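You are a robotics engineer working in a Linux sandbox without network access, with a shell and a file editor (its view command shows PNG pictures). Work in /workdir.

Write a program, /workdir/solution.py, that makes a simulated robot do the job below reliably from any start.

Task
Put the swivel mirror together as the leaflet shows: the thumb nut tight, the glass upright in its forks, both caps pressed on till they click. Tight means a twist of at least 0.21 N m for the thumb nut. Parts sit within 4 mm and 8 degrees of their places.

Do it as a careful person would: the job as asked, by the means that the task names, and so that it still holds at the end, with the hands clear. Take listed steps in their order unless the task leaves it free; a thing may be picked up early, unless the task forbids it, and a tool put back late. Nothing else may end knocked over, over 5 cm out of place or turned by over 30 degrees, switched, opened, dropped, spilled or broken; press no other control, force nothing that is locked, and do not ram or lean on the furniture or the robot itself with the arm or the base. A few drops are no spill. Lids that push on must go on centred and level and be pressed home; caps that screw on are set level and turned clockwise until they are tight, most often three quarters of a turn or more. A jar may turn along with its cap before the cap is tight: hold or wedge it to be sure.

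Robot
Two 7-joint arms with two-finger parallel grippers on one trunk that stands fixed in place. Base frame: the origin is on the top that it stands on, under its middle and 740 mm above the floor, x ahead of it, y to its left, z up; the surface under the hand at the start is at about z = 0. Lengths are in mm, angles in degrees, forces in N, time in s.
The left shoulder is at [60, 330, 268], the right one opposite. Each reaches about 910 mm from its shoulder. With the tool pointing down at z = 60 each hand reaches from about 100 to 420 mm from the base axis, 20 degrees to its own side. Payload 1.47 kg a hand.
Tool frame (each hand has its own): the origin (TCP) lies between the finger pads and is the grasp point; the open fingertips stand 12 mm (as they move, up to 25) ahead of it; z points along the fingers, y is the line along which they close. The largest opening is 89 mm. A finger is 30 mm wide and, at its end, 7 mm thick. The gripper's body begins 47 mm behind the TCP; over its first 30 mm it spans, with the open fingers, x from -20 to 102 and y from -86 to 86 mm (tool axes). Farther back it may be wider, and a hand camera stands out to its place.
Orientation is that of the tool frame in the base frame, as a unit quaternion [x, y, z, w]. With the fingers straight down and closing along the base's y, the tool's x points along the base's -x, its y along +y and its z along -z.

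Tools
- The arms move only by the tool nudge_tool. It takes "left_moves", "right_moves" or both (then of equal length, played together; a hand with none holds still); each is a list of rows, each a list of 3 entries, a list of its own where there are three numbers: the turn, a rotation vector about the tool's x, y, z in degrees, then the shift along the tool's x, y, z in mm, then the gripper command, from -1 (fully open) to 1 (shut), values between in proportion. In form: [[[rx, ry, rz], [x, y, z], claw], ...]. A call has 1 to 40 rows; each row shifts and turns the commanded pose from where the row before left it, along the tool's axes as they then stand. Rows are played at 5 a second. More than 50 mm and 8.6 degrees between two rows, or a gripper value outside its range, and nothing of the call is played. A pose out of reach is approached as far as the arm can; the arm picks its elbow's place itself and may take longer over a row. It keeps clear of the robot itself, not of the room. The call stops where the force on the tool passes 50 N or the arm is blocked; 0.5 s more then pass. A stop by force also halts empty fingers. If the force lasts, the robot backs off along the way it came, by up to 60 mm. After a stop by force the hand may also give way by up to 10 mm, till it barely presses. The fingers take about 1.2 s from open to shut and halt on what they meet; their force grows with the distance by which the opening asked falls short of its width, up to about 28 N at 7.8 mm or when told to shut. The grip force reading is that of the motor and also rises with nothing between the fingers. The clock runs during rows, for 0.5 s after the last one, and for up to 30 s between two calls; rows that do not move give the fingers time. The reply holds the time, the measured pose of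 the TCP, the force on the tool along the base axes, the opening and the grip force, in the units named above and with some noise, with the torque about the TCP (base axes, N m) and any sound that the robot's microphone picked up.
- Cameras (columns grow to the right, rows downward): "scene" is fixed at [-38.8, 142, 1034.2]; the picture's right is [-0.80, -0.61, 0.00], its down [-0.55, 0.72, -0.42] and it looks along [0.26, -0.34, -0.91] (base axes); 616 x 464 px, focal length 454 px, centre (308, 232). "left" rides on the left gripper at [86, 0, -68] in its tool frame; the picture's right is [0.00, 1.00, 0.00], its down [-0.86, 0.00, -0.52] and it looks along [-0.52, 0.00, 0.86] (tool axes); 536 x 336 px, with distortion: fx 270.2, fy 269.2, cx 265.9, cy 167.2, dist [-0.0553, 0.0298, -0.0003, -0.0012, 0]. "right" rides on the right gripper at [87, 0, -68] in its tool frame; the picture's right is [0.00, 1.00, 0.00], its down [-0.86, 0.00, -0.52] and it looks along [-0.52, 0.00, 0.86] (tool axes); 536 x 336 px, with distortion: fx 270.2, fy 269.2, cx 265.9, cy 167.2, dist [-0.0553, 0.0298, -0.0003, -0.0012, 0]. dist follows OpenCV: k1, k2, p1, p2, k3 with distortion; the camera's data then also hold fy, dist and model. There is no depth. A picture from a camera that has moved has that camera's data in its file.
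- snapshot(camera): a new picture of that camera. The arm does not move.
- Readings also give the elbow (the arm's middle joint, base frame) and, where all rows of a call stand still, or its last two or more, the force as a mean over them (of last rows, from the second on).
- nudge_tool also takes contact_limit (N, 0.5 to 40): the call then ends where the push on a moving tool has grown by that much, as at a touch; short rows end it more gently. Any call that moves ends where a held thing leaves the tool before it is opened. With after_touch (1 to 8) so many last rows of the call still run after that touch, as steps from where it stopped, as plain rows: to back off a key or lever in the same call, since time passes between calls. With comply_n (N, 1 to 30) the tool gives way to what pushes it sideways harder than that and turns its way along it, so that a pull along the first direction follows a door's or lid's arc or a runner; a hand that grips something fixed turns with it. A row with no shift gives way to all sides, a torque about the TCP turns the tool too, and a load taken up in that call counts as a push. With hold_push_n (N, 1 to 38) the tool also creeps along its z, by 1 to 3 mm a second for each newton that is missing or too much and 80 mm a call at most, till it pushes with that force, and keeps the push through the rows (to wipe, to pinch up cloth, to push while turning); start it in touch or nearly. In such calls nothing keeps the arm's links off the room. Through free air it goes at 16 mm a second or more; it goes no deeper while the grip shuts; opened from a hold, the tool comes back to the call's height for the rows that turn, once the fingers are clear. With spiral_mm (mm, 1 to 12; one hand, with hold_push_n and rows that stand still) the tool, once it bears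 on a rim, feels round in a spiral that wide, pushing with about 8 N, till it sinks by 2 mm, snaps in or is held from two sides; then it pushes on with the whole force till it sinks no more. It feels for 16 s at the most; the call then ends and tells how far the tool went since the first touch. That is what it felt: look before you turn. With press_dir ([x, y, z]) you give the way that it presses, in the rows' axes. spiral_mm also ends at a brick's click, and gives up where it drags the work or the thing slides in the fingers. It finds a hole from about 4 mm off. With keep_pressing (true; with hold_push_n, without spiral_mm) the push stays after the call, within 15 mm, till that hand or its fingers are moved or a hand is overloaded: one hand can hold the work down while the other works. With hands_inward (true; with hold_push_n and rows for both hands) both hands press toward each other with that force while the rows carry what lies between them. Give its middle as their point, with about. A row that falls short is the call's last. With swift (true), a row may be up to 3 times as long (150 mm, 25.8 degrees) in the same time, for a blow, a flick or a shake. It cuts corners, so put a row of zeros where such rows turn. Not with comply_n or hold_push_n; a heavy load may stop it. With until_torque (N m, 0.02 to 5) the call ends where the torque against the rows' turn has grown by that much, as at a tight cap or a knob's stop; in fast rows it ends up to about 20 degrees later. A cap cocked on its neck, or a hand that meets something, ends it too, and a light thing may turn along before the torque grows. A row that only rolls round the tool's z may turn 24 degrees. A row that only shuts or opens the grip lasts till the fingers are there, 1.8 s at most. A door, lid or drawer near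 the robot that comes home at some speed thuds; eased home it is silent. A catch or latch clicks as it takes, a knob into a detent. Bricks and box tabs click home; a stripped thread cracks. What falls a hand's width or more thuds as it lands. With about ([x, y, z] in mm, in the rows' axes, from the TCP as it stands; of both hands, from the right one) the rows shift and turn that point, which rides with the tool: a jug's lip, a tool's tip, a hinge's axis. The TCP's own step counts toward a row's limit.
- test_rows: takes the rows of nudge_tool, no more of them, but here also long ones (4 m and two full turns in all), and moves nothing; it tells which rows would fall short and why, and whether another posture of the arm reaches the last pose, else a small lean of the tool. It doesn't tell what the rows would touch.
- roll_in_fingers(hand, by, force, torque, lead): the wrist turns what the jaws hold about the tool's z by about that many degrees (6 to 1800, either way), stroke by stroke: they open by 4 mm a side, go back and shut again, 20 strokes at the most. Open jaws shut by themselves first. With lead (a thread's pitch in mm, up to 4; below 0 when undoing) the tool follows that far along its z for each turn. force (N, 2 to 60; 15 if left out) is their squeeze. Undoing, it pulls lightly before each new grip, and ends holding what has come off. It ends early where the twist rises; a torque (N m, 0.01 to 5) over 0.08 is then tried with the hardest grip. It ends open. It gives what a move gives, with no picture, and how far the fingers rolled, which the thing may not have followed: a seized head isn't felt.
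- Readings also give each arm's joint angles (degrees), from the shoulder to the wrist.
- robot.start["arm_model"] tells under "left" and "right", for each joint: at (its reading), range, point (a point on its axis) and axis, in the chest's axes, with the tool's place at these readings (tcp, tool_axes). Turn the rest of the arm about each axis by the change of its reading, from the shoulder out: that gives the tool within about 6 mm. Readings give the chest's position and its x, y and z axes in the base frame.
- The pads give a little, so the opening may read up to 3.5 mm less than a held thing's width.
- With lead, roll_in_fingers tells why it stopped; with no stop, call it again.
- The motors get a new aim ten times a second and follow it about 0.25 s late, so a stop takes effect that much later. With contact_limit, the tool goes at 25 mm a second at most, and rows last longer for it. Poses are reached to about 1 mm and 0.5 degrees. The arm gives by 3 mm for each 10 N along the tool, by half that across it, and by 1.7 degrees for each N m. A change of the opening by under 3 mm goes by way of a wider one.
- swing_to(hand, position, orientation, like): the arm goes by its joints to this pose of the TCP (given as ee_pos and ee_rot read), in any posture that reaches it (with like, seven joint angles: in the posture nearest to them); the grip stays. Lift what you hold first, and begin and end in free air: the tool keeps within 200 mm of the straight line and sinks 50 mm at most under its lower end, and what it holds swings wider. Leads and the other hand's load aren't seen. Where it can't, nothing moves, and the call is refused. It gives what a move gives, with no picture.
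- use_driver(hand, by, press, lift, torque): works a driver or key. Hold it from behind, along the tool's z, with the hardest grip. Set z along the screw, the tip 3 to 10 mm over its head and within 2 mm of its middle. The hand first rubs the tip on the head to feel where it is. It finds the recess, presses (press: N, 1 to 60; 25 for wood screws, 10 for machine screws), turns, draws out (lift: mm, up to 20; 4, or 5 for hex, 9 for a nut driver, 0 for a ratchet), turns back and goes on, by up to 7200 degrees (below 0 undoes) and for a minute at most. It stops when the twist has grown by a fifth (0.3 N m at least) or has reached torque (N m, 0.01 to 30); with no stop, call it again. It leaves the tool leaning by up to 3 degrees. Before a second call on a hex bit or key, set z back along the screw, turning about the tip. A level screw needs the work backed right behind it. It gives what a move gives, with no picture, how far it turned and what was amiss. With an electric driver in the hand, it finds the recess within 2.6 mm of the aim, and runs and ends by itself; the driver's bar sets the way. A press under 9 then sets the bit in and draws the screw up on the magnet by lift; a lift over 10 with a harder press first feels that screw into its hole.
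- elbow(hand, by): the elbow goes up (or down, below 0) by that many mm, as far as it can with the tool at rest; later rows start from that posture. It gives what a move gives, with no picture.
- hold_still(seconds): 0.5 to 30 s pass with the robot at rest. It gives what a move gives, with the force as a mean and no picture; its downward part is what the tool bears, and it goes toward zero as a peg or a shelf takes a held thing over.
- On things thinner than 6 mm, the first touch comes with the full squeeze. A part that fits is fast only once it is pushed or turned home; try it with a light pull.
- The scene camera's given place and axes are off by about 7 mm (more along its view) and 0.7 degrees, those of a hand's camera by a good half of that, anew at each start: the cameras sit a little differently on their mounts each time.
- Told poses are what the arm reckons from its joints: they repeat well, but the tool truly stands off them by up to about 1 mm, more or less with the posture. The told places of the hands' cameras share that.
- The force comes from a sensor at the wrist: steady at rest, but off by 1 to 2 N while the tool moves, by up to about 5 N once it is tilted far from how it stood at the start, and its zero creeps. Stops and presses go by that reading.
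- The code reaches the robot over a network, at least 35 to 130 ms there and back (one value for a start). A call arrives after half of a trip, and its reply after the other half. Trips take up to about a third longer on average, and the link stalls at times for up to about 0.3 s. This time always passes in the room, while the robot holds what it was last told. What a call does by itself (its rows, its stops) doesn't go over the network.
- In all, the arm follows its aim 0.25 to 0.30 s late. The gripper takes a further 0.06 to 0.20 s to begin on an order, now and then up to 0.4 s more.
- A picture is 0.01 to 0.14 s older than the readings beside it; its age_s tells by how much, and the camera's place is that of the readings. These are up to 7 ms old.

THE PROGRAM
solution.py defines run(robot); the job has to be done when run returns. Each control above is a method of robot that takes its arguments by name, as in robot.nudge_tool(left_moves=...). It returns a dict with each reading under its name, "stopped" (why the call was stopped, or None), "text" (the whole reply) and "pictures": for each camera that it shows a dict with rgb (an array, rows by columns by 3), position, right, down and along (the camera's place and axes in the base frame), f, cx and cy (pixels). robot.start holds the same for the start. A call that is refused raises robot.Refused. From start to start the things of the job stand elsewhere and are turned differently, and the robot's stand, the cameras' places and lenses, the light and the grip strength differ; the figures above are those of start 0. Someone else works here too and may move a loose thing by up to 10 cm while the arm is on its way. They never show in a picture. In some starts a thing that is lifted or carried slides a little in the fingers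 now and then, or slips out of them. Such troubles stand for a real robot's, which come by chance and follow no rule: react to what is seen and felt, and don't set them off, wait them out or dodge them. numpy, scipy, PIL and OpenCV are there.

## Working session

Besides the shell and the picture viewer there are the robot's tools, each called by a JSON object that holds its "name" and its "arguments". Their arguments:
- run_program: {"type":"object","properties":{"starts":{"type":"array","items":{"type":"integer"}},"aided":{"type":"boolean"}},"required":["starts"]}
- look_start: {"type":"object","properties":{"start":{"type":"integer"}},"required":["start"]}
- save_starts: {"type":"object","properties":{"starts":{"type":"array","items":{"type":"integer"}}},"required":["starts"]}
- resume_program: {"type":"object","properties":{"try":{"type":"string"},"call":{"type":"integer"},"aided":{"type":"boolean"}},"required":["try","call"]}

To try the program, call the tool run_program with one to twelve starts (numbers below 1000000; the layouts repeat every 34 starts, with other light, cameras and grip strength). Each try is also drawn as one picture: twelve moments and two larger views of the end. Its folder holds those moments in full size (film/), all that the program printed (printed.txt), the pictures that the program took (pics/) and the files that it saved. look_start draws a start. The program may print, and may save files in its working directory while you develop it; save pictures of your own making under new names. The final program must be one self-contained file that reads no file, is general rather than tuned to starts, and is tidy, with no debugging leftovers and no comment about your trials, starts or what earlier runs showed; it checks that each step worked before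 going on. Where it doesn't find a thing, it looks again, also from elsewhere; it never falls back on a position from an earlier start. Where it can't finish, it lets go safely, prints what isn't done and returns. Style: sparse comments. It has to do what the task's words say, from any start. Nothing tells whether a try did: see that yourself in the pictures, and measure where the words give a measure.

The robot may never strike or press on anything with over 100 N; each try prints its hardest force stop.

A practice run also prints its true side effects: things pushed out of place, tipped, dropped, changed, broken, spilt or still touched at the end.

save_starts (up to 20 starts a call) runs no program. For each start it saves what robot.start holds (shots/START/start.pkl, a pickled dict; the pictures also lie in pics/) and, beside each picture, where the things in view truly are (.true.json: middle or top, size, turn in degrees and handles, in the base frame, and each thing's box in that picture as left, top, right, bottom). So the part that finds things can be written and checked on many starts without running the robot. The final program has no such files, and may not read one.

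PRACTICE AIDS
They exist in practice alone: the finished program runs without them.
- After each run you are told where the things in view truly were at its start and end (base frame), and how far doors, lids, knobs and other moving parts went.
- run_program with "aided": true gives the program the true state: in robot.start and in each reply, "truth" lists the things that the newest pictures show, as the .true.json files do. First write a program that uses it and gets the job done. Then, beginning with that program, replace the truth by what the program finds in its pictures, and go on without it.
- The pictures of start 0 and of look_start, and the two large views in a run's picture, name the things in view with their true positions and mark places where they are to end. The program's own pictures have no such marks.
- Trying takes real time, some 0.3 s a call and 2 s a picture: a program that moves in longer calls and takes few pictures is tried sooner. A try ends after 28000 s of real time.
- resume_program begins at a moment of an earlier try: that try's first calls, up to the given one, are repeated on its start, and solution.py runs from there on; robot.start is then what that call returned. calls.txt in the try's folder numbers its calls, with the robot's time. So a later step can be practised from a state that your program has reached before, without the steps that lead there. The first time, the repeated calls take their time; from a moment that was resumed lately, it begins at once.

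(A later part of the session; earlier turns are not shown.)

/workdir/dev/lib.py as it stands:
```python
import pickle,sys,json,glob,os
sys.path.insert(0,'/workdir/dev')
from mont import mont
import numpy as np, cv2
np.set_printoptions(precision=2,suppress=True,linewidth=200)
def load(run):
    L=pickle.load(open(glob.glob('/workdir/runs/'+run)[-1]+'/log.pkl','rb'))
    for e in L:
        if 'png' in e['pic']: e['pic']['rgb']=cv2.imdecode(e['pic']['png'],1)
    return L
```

```bash
cd /workdir && cat dev/proxy.py dev/tr.sh; cat dev/off.py; ls runs | head -80
```

```text
# ---- development logging
import pickle as _pk, time as _tm, traceback as _tb, builtins as _bi, sys as _sys
_LOG=[]; _OUT=open('trace.txt','w'); _T0=_tm.time()
def note(*a):
    _OUT.write(' '.join(np.array2string(x,precision=2,suppress_small=True,max_line_width=200) if isinstance(x,np.ndarray) else f'{x:.2f}' if isinstance(x,float) else str(x) for x in a)+'\n'); _OUT.flush()
def print(*a):
    note('PRINT',*a); _bi.print(*a)
class _Proxy:
    def __init__(s,r): s._r=r; s.start=r.start; s.Refused=r.Refused; s._n=0; s._last=r.start; s._h='left'
    def __getattr__(s,name):
        def f(**kw):
            s._n+=1
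            st=[x.name for x in _tb.extract_stack() if x.name not in('f','call','play','run','<module>','settle','main') and x.name[0]!='_'][-4:]
            try: o=getattr(s._r,name)(**kw)
            except s._r.Refused as e:
                note(f'#{s._n}',name,'REFUSED',e,kw if name=='swing_to' else ''); raise
            if name=='snapshot':
                c=kw['camera']; p=dict(o['pictures'][c]); p['png']=cv2.imencode('.png',p.pop('rgb'))[1]
                _LOG.append(dict(tag=f'#{s._n} '+'/'.join(st[-3:-1]),cam=c,pic=p,read={k:v for k,v in s._last.items() if k not in('pictures','text','truth')},truth=o.get('truth')))
                note(f'#{s._n}','SNAP',len(_LOG),c,'/'.join(st))
            elif name=='test_rows': note(f'#{s._n}','test',o['text'])
            else:
                s._last=o; h=s._h=kw.get('hand') or ('left' if 'left_moves' in kw else 'right' if 'right_moves' in kw else s._h)
                ex=[l for l in o['text'].split('\n') if not l.startswith(('left_','right_','chest','time')) and 'joints allow' not in l]
                op={k:v for k,v in kw.items() if k not in('hand','left_moves','right_moves','position','orientation','like','seconds')}
                if name=='swing_to': op='dq %.0f q %s'%(np.abs(np.array(kw['like'])-o[h+'_joint angles']).max(),np.round(o[h+'_joint angles']).astype(int).tolist())
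                elif 'press_dir' in op: op['press_dir']='..'
                if 'about' in op: op['about']='..'
                note(f'#{s._n}','%.0f/%.0f'%(o['time'],_tm.time()-_T0),name[:5],h[0],'/'.join(st[-3:]),op or '',o[h+'_ee_pos'],'F',o[h+'_force'],'T',o[h+'_wrist_torque'],'op',o[h+'_opening'],o[h+'_finger_force'],('STOP '+o['stopped'].replace('stopped in ','').replace('the force on the tool changed by as much as was asked','touch').split('; the commanded')[0]) if o['stopped'] else '',*[l for l in ex if not o['stopped'] or o['stopped'] not in l])
            return o
        return f
_run=run
def run(robot):
    try: _run(_Proxy(robot))
    except Exception: note(_tb.format_exc()); _bi.print('CRASH',_tb.format_exc()[-600:])
    finally:
        _pk.dump(_LOG,open('log.pkl','wb')); _pk.dump(dict(robot.start),open('start.pkl','wb')); note('real',_tm.time()-_T0); _OUT.close()
#!/bin/bash
grep -v -e SNAP -e "hold_ . [a-z_/]*snap" $1/trace.txt | sed "s/'name': //; s/'centre': //; s/'size': \[[^]]*\], //; s/\.0\([],]\)/\1/g; s/, /,/g; s/'//g; s/contact_limit/cl/; s/ T \[[^]]*,\([^],]*\)\]/ Tz \1/; s/foot_top_z/z/" | cut -c1-${2:-260}
from lib import *
import time
exec(''.join(open(f).read() for f in sorted(glob.glob('/workdir/src/[a-f]_*.py'))))
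NAMES={'mirror foot':'foot','trinket dish':'dish','stem sleeve':'sleeve','fork post':'post','round mirror':'glass','post cap':'cap','mirror holder':'glass holder'}
def tool(e,c=None): c=c or e['cam']; return frame(e['read'][c+'_ee_pos'],Rotation.from_quat(e['read'][c+'_ee_rot']).as_matrix())
def views_of(run):
    L=[e for e in load(run) if e['cam']!='scene']; cams={}; V=[]
    for e in L:
        c=cams.get(e['cam']) or cams.setdefault(e['cam'],Camera(e['pic'],tool(e)))
        v=View(c,frame(tool(e)[:3,3],(told_pose(e['pic'])@inv(c.told))[:3,:3]),e['read'][e['cam']+'_opening'],e['pic']['rgb']); v.e=e; V.append(v)
    for c in cams.values(): c.learn_table([v.rgb for v in V if v.camera is c][:4])
    return V,cams
def truth_of(V):
    T=[]
    for v in V:
        for t in v.e['truth'] or []:
            n=NAMES.get(t['name'],t['name']); p=frame((*t['centre'][:2],t['foot_top_z'][0]),turn(Z*t['yaw']))
            if not any(m==n and norm(q[:3,3]-p[:3,3])<5 for m,q in T): T.append((n,p))
    return T
def err(th,T):
    if th.pose is None: return None
    c=[p for n,p in T if n==th.name]
    if not c: return 'notruth'
    p=min(c,key=lambda p:norm(p[:3,3]-th.pose[:3,3]))
    return np.r_[(th.pose-p)[:3,3],0 if th.kind.is_round else wrap(heading(th.pose[:3,0])-heading(p[:3,0]),180)].round(1)
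def draw(v,things,solids=(),sc=3,crop=None):
    im=cv2.resize(v.rgb[:,:,::-1],None,fx=sc,fy=sc,interpolation=cv2.INTER_CUBIC); P=[]
    so=list(solids)+[s for t in things for s in t.solids]
    for t in things:
        if t.pose is None: continue
        for sh in t.shapes:
            p,n=v.outline(sh,so)
            for u in v.project(p): cv2.circle(im,tuple(((u+.5)*sc-.5).round().astype(int)),1 if sc>2 else 0,(0,255,0),-1); P.append(u)
    if crop and P:
        c=((np.min(P,0)+np.max(P,0))/2*sc).astype(int); c=np.clip(c,crop//2,np.array(im.shape[1::-1])-crop//2); im=im[c[1]-crop//2:c[1]+crop//2,c[0]-crop//2:c[0]+crop//2]
    return im
def dm(c): d=inv(c.told)@c.mount; return np.r_[d[:3,3],turn_of(d[:3,:3])]
def surveyed(V):
    S=V[:8]; tb=Table()
    for reach in(10,3):
        big=[tb.dish,tb.bar,*tb.holders]
        for t in big: t.pose=None
        tb.find(big,S)
        q=align([[t] for t in big if t.pose is not None],S,tb.solids(*big)+MAST,(10,10,.3,0,0,5),reach=reach,calibrate=True)
    tb.find([t for t in tb.things if t.pose is None and t.on is None],S); return tb
003_start23
004_start19
005_start23
006_start10
006_start16
006_start32
006_start6
007_start0
007_start1
007_start11
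007_start15
007_start20
007_start25
007_start27
007_start28
007_start31
007_start33
007_start4
007_start9
008_start18
008_start23
008_start24
008_start26
009_start23
010_start23
011_start23
012_start23
013_start23
```

```bash
cd /workdir && cat dev/aid4.py; echo ------; cat dev/aid3.py; echo -----; cat dev/t6.py; cat dev/lib.py dev/logm.py
```

```text
def run(robot):
    j=Job(robot); rig=j.rig; L,a=rig.arms; a.claw=1.0
    S=['thumb nut','cross bar','mirror foot']
    j.snap(a.name,S); nut=j.get('thumb nut')[0]; z=a.pose[2,3]
    for i in range(12):
        n=int((165-a.chain.sense*a.posture[6])/15)
        opt={'comply_n':1.5} if i in(1,2,3) else {}
        p0=a.pose
        o=a.play([(Z*15,Z*15*1.25/360)]*n,until_torque=.12,**opt); note('lean',lean(-a.pose[:3,2])); j.snap(a.name,S)
        if o['stopped'] and nut.pose[2,3]<112.5: break
        z-=((heading(p0[:3,0])-heading(a.pose[:3,0]))%360)*1.25/360
        xy=a.pose[:2,3]
        a.open_to(42); n=int((165+a.chain.sense*a.posture[6])/23.5); a.play([(Z*-23.5,Z*0)]*max(n,1)); a.line(frame((*xy,z),aim(heading(a.pose[:3,0])))); a.open_to(0)
    for k in range(2):
        a.open_to(42); a.play([(Z*-23.5,Z*0)]*min(4,int((165+a.chain.sense*a.posture[6])/23.5)+1)); a.open_to(0)
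        for i in range(9):
            o=a.play([(Z*4,Z*0)]*2); o2=rig.settle(); note('Tz',o2['right_wrist_torque'],heading(a.pose[:3,0])); j.snap(a.name,S)
------
def run(robot):
    j=Job(robot); rig=j.rig; L,a=rig.arms
    a.claw=0; a.rise(150); j.snap('right')
    T=frame((400,-300,370),aim(0)); a.swing(a.chain.solve(T,a.chain.elbow_up(T[None]))[0][0]); j.snap('right'); j.snap('scene',list(KINDS))
    j.built=[t for n in('mirror foot','trinket dish','stem sleeve','cross bar','thumb nut') for t in j.get(n)]; A=list(range(0,360,15))
    bottom=lambda:(a.pose@a.load_pose)[2,3]
    def onto(p,z0,top=124,tol=2,sp=2.5):
        a.line(raised(p,top+4-z0)); j.snap(a.name,[a.load.name])
        for i in range(3):
            o=a.rise(z0-3-bottom(),3,contact_limit=4); note('bottom at',bottom()); j.snap(a.name,[a.load.name,'mirror foot'])
            if bottom()<z0+tol: break
            a.stay(3,hold_push_n=4,spiral_mm=sp,press_dir=(-a.pose[2,:3]).tolist()); note('bottom at',bottom()); j.snap(a.name,[a.load.name,'mirror foot'])
            if bottom()<z0+tol: break
        return bottom()
    bar=j.get('cross bar')[0]
    posts=j.get('fork post')
    def park(x):
        T=frame((300,400 if x is L else -480,370),aim(0)); x.swing(x.chain.solve(T,x.chain.elbow_up(T[None]))[0][0])
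    R=a; a=L
    for th,sg in zip(posts,(1,-1)):
        p=j.fetch(a,th,bar.pose@frame((74*sg,0,1)),66,16,0,[0,180],[0,180],75,40,on=j.get('post holder')); z=onto(p,97,112,6)
        for f in(4,8,12):
            o=a.stay(5,hold_push_n=f); note('bottom',bottom()); j.snap(a.name,['fork post','mirror foot'])
        j.drop(a,16,75)
    z=posts[0].pose[2,3]; a=R
    m=j.get('round mirror')[0]
    p=j.fetch(a,m,bar.pose@frame((0,0,z+115-22-60-96)),92,14,0,[0,180],[0,180],60,45,on=j.get('mirror holder')); onto(p,z+115-22-60,z+115-57,8); j.drop(a,14,50)
    for th,sg in zip(j.get('post cap'),(1,-1)):
        p=j.fetch(a,th,bar.pose@frame((74*sg,0,z+115-12-96)),3,23,0,A,A,60,30)
        onto(p,z+115-12,z+115,10.5); j.snap(a.name,['post cap'])
        for f in(8,12,16,20,25):
            o=a.stay(6,hold_push_n=f); note('bottom',bottom()); j.snap(a.name,['post cap','mirror foot'])
            if 'click' in o['text']: break
        j.drop(a,23,70)
    j.snap('scene',[t.name for t in j.built])
-----
from off import *
exec(open('src/g_plan.py').read())
import re
def layouts():
    out={}
    for l in open('dev/starts.txt'):
        if l.startswith('=='): cur=out.setdefault(int(l.split()[1]),[]); continue
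        m=re.match(r'\s+([a-z ]+) (\[.*?\]) (\[.*?\]) (-?\d+)',l)
        if m: c=eval(m[2]); cur.append((NAMES.get(m[1],m[1]),frame((c[0],c[1],0),turn(Z*int(m[4])))))
    return out
class R: pass
def setup(s,LY):
    r=R(); r.start=pickle.load(open(f'shots/{s}/start.pkl','rb')); rig=Rig(r); tb=Table()
    for n,p in LY[s]:
        t=next((t for t in tb.things if t.name==n and t.on is None and t.pose is None),None)
        if t: t.pose=p
    return rig,tb
if __name__=='__main__':
  LY=layouts()
  for s in eval(sys.argv[1]):
    rig,tb=setup(s,LY); pl=Planner(rig,tb); o=[]; t0=time.time()
    if tb.foot.pose is None: print(s,'no foot'); continue
    for part in tb.parts:
        seats=pl.seats(part)
        if part.pose is None: o.append(part.name[:4]+':?'); seat=seats[0]
        else:
            b,seat=min(((pl.direct(part,x),x) for x in seats),key=lambda m:m[0][0] if m[0] else 1e9)
            o.append(part.name[:4]+(':%s%.0f/%.0f'%(b[1].arm.name[0],np.degrees(np.arcsin(b[1].grip[2,0])),b[0]) if b else ':NONE'+str(part.pose[:2,3])))
        part.on,part.local=seat.base,seat.local
    print(s,*[x for x in o if not re.search(r'[lr]-?0/[23]$',x)],'t%.0f'%(time.time()-t0),flush=True)
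import pickle,sys,json,glob,os
sys.path.insert(0,'/workdir/dev')
from mont import mont
import numpy as np, cv2
np.set_printoptions(precision=2,suppress=True,linewidth=200)
def load(run):
    L=pickle.load(open(glob.glob('/workdir/runs/'+run)[-1]+'/log.pkl','rb'))
    for e in L:
        if 'png' in e['pic']: e['pic']['rgb']=cv2.imdecode(e['pic']['png'],1)
    return L
import sys,pickle,cv2,numpy as np
sys.path.insert(0,'dev')
from mont import mont
L=pickle.load(open(sys.argv[1]+'/log.pkl','rb')); cols=int(sys.argv[2]); sc=float(sys.argv[3])
crop=eval(sys.argv[5]) if len(sys.argv)>5 else None
ims=[]
for i in eval(sys.argv[4]):
    if i>len(L): continue
    e=L[i-1]; im=cv2.imdecode(e['pic']['png'],1)[:,:,::-1]
    if crop and e['cam']!='scene': im=im[crop[1]:crop[3],crop[0]:crop[2]]
    im=cv2.resize(im,None,fx=sc,fy=sc,interpolation=cv2.INTER_CUBIC if sc>1 else cv2.INTER_AREA)
    cv2.putText(im,f"{i} {e['tag']}",(3,12),0,.45,(0,255,255),1); ims.append(im)
mont(ims,cols,'view/m.png')
```

View /workdir/start0/pics/000_scene.png

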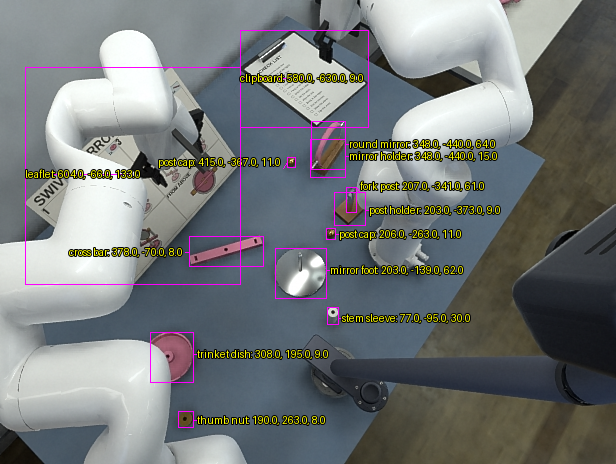

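```bash
cd /workdir && cat dev/aid2.py | head -80; bash dev/tr.sh runs/013_start23 200 | tail -75
```

```text
def run(robot):
    j=Job(robot); rig=j.rig; L,a=rig.arms
    for x in rig.arms: x.rise(345-x.pose[2,3],45)
    T=frame((300,400,370),aim(0)); L.swing(L.chain.solve(T,L.chain.elbow_up(T[None]))[0][0])
    T=frame((400,-300,370),aim(0)); a.swing(a.chain.solve(T,a.chain.elbow_up(T[None]))[0][0]); j.snap('right'); j.snap('scene')
    foot=j.get('mirror foot')[0]; j.built=[foot]; A=list(range(0,360,15)); fx=lambda:foot.pose[:2,3]
    bottom=lambda:(a.pose@a.load_pose)[2,3]
    def onto(p,z0,top=124,tol=2,sp=2.5):
        a.line(raised(p,top+4-z0)); j.snap(a.name,[a.load.name])
        for i in range(4):
            o=a.rise(z0-3-bottom(),5,contact_limit=4); note('bottom at',bottom())
            if bottom()<z0+tol: break
            a.stay(3,hold_push_n=5,spiral_mm=sp,press_dir=(-a.pose[2,:3]).tolist()); note('bottom at',bottom())
            if bottom()<z0+tol: break
        return bottom()
    p=j.fetch(a,j.get('trinket dish')[0],frame((*fx(),18)),6.5,24,42,A,A,60,125); z=onto(p,18); j.drop(a,24,125)
    p=j.fetch(a,j.get('stem sleeve')[0],frame((*fx(),36)),32,22,0,A,A,60,110); z=onto(p,36); j.drop(a,22,80)
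    bar=j.get('cross bar')[0]
    p=j.fetch(a,bar,frame((*fx(),96),turn(Z*110)),2,22,0,[0,180],[0,180],60,55); z=onto(p,96); j.drop(a,22,70)
    nut=j.get('thumb nut')[0]
    p=j.fetch(a,nut,frame((*fx(),112)),3,30,0,A,A,60,40)
    for dx,dy in[(0,0)]+[(r*math.cos(k*1.047+r),r*math.sin(k*1.047+r)) for r in(.8,1.5) for k in range(6)]:
        a.line(frame((dx,dy,15))@p); a.rise(-11,2,contact_limit=3); note('peck',dx,dy,(a.pose@a.load_pose)[:3,3])
        if bottom()<123: break
    j.snap(a.name,['thumb nut']); a.load=None; j.built.append(nut)
    for i in range(12):
        n=int((165-a.chain.sense*a.posture[6])/15)
        o=a.play([(Z*15,Z*15*1.25/360)]*n,until_torque=.3,hold_push_n=4); j.snap(a.name,['thumb nut','cross bar','mirror foot'])
        if o['stopped'] or nut.pose[2,3]<112.5: break
        a.open_to(42); n=int((165+a.chain.sense*a.posture[6])/23.5); a.play([(Z*-23.5,Z*0)]*n); a.open_to(0)
    for push in(4,15,25):
        a.open_to(42); a.play([(Z*-23.5,Z*0)]*5); a.open_to(0)
        a.play([(Z*4,Z*0)]*25,until_torque=.35,hold_push_n=push); j.snap(a.name,['thumb nut','cross bar','mirror foot'])
    a.open_to(42); a.rise(70); j.snap(a.name,['thumb nut','cross bar','mirror foot'])
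    posts=j.get('fork post')
    for th,sg in zip(posts,(1,-1)):
        p=j.fetch(a,th,bar.pose@frame((74*sg,0,1)),62,16,0,[90,270],[0,180],75,40,on=j.get('post holder')); z=onto(p,97,112,6); j.drop(a,16,75)
    m=j.get('round mirror')[0]
    p=j.fetch(a,m,bar.pose@frame((0,0,z+115-22-60-96)),92,14,0,[0,180],[0,180],60,45,on=j.get('mirror holder')); onto(p,z+115-22-60,z+115-57,8); j.drop(a,14,50)
    for th,sg in zip(j.get('post cap'),(1,-1)):
        p=j.fetch(a,th,bar.pose@frame((74*sg,0,z+115-12-96)),3,23,0,A,A,60,30)
        y=min([heading(bar.pose[:3,0])+k for k in(0,180)],key=lambda y:abs(wrap(y-heading(p[:3,0])))); p[:3,:3]=aim(y); a.line(raised(p,30))
        onto(p,z+115-12,z+115,10.5); j.snap(a.name,['post cap'])
        for f in(8,12,16,20,25):
            o=a.stay(6,hold_push_n=f); note('bottom',bottom())
            if 'click' in o['text']: break
        j.drop(a,23,70)
    j.snap('scene',[t.name for t in j.built])
#83 253/618 hold_ r   [411,-83,138.9] F [0.2,-1,-0.1] Tz 0.1 op 28.10 27.50 
Tz [-0.02,0.07,0.1] 99.98
   TRUE {mirror foot,[412,-83,62],yaw: 148,tilt: 0,z: [0,124]}
   TRUE {cross bar,[412,-82,104],yaw: -110,tilt: 0,z: [96,112]}
   TRUE {thumb nut,[412,-83,119],yaw: 79,tilt: 0,z: [112,127]}
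#86 255/625 nudge r   [410.8,-82.4,138.9] F [-0.2,-0.7,-0.3] Tz 0.04 op 28.10 27.90 
#87 256/628 hold_ r   [410.8,-82.4,138.9] F [0.2,1,0.1] Tz 0.05 op 28.10 27.60 
Tz [0.02,0.03,0.05] 91.94
   TRUE {mirror foot,[411,-82,62],yaw: 140,tilt: 0,z: [0,124]}
   TRUE {cross bar,[411,-82,104],yaw: -118,tilt: 0,z: [96,112]}
   TRUE {thumb nut,[411,-82,119],yaw: 71,tilt: 0,z: [112,127]}
#90 258/636 nudge r   [411.1,-82,139] F [0.4,-0.5,-0.1] Tz 0 op 28.10 27.50 
#91 259/640 hold_ r   [411.2,-82,139] F [-0.7,0.2,0.3] Tz 0.02 op 28.10 28.00 
Tz [-0.01,0.04,0.02] 83.84
   TRUE {mirror foot,[412,-82,62],yaw: 132,tilt: 0,z: [0,124]}
   TRUE {cross bar,[412,-81,104],yaw: -126,tilt: 0,z: [96,112]}
   TRUE {thumb nut,[412,-82,119],yaw: 63,tilt: 0,z: [112,127]}
#94 262/646 nudge r open_to/stay  [411.2,-82,139.9] F [0.4,0.5,0.2] Tz -0.01 op 42.00 0.10 
#95 263/648 nudge r   [410.9,-82.8,139.7] F [-0.1,0.3,0] Tz -0.01 op 42.00 0.00 
#96 264/651 nudge r open_to/stay  [410.4,-82.1,139.6] F [-0.3,2.7,0.3] Tz -0.13 op 28.10 28.00 
#97 265/654 nudge r   [411.2,-83.1,139.4] F [0,-1.5,0.8] Tz 0.28 op 27.60 27.70 
#98 266/657 hold_ r   [411.1,-83,139.4] F [-0.1,-2.6,0.3] Tz 0.15 op 27.60 27.60 
Tz [-0.06,-0.02,0.15] 170.24
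   TRUE {mirror foot,[412,-83,62],yaw: 127,tilt: 0,z: [0,124]}
   TRUE {cross bar,[412,-83,104],yaw: -130,tilt: 0,z: [96,112]}
   TRUE {thumb nut,[412,-83,119],yaw: 58,tilt: 0,z: [112,127]}
#101 268/666 nudge r   [410.3,-82,139.2] F [-2.9,-1.6,1.8] Tz 0.15 op 28.10 28.20 
#102 269/670 hold_ r   [410.3,-82.1,139.2] F [-2.2,1.4,0.2] Tz 0.11 op 28.10 28.30 
Tz [0.02,0.03,0.11] 161.94
   TRUE {mirror foot,[411,-82,62],yaw: 120,tilt: 0,z: [0,124]}
   TRUE {cross bar,[411,-81,104],yaw: -138,tilt: 0,z: [96,112]}
   TRUE {thumb nut,[411,-82,119],yaw: 51,tilt: 0,z: [112,127]}
#105 272/678 nudge r   [411.7,-82.8,139.2] F [0.6,-1.5,0.5] Tz 0.19 op 28.10 28.30 
#106 272/681 hold_ r   [411.7,-82.8,139.2] F [1.7,-1.6,0.1] Tz 0.12 op 28.10 27.90 
Tz [-0.06,-0.03,0.12] 153.99
   TRUE {mirror foot,[412,-83,62],yaw: 113,tilt: 0,z: [0,124]}
   TRUE {cross bar,[413,-82,104],yaw: -145,tilt: 0,z: [96,112]}
   TRUE {thumb nut,[412,-83,119],yaw: 43,tilt: 0,z: [112,127]}
#109 275/689 nudge r   [410.8,-82.3,139.2] F [-0.4,-0.2,0.2] Tz 0.26 op 28.10 27.50 
#110 276/692 hold_ r   [410.9,-82.3,139.2] F [-0.6,1.4,0] Tz 0.15 op 28.10 28.20 
Tz [0,0.04,0.15] 146.17
   TRUE {mirror foot,[411,-82,62],yaw: 105,tilt: 0,z: [0,124]}
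   TRUE {cross bar,[412,-82,104],yaw: -152,tilt: 0,z: [96,112]}
   TRUE {thumb nut,[412,-82,119],yaw: 35,tilt: 0,z: [112,127]}
#113 278/700 nudge r   [411.3,-83,139] F [-0.8,-0.7,0.7] Tz 0.22 op 28.10 27.90 
#114 279/703 hold_ r   [411.3,-83,139] F [-0.1,-0.2,0.3] Tz 0.19 op 28.10 28.00 
Tz [0.05,-0.04,0.19] 138.06
   TRUE {mirror foot,[412,-83,62],yaw: 98,tilt: 0,z: [0,124]}
   TRUE {cross bar,[412,-83,104],yaw: -160,tilt: 0,z: [96,112]}
   TRUE {thumb nut,[412,-83,119],yaw: 27,tilt: 0,z: [112,127]}
#117 281/711 nudge r   [411,-83,138.9] F [-1,-0.7,1.2] Tz 0.2 op 28.10 28.20 
#118 282/714 hold_ r   [411,-83.1,138.9] F [-0.7,0,0.2] Tz 0.22 op 28.10 27.60 
Tz [0.01,-0.05,0.22] 129.95
   TRUE {mirror foot,[411,-83,62],yaw: 90,tilt: 0,z: [0,124]}
   TRUE {cross bar,[412,-83,104],yaw: -167,tilt: 0,z: [96,112]}
   TRUE {thumb nut,[411,-83,119],yaw: 19,tilt: 0,z: [112,127]}
#121 284/723 nudge r   [411.6,-82.5,138.8] F [-0.3,-0.6,0.6] Tz 0.18 op 28.10 27.80 
#122 285/726 hold_ r   [411.6,-82.5,138.8] F [0,-0.4,0.4] Tz 0.12 op 28.10 27.70 
Tz [-0.05,0.06,0.12] 122.20
   TRUE {mirror foot,[412,-82,62],yaw: 83,tilt: 0,z: [0,124]}
   TRUE {cross bar,[412,-82,104],yaw: -175,tilt: 0,z: [96,112]}
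   TRUE {thumb nut,[412,-82,119],yaw: 12,tilt: 0,z: [112,127]}
#125 287/734 nudge r   [411.4,-82.5,138.7] F [-0.4,-0.4,0.8] Tz 0.24 op 28.10 27.70 
#126 288/737 hold_ r   [411.4,-82.5,138.8] F [0,0.2,0.2] Tz 0.12 op 28.10 28.10 
Tz [0,0.02,0.12] 114.24
   TRUE {mirror foot,[412,-82,62],yaw: 75,tilt: 0,z: [0,124]}
   TRUE {cross bar,[412,-82,104],yaw: 177,tilt: 0,z: [96,112]}
   TRUE {thumb nut,[412,-82,119],yaw: 4,tilt: 0,z: [112,127]}
#129 290/746 nudge r   [411.2,-82.5,138.8] F [0.5,1,0.2] Tz 0.11 op 28.10 27.90 
#130 291/749 hold_ r   [411.2,-82.5,138.8] F [0.6,1.3,0.4] Tz 0.11 op 28.10 28.40 
Tz [0.03,0.21,0.11] 106.01
   TRUE {mirror foot,[412,-82,62],yaw: 67,tilt: 0,z: [0,124]}
   TRUE {cross bar,[412,-82,104],yaw: 169,tilt: 0,z: [96,112]}
   TRUE {thumb nut,[412,-82,119],yaw: -5,tilt: 0,z: [112,127]}
real 753.64
```

```bash
cd /workdir && grep -c . dev/starts.txt; grep -v "==" dev/starts.txt | sed 's/^ *//; s/ \[.*//' | sort | uniq -c; grep -A16 "== 0" dev/starts.txt | head -20
```

```text
458
     10 clipboard
     32 cross bar
     66 fork post
     34 leaflet
     34 mirror foot
     24 mirror holder
     65 post cap
     29 post holder
     34 round mirror
     32 stem sleeve
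     31 thumb nut
     33 trinket dish
== 0 [454.0, -88.4, 300.3] [385.2, -512.0, 319.0] [ -38.8  142.  1034.2] [ 0.2562 -0.3366 -0.9061] [-0.1, 0.1, 267.9]
    clipboard [580, -630, 9] [228, 320, 18] -96 0 
    cross bar [378, -70, 8] [176, 22, 16] -124 0 
    fork post [207, -341, 61] [16, 16, 115] -97 0 
    leaflet [604, -66, 133] [420, 193, 265] -86 0 
    mirror foot [203, -139, 62] [124, 124, 124] -161 0 
    mirror holder [348, -440, 15] [108, 44, 30] -83 0 
    post cap [206, -263, 11] [23, 23, 22] 102 0 
    post cap [415, -367, 11] [23, 23, 22] -47 0 
    post holder [203, -373, 9] [120, 50, 18] -97 0 
    round mirror [348, -440, 64] [166, 14, 120] -83 1 
    stem sleeve [77, -95, 30] [22, 22, 60] 19 0 
    thumb nut [190, 263, 8] [30, 30, 15] 33 0 
    trinket dish [308, 195, 9] [108, 108, 18] 119 0 
== 1 [440.0, 143.2, 254.9] [426.2, -180.9, 281.1] [1156.9 -891.3  971.8] [-0.5509  0.5478 -0.6297] [0.1, -0.0, 267.9]
    cross bar [293, 34, 8] [176, 22, 16] 67 0 
    fork post [657, 30, 61] [16, 16, 115] -31 0 
```

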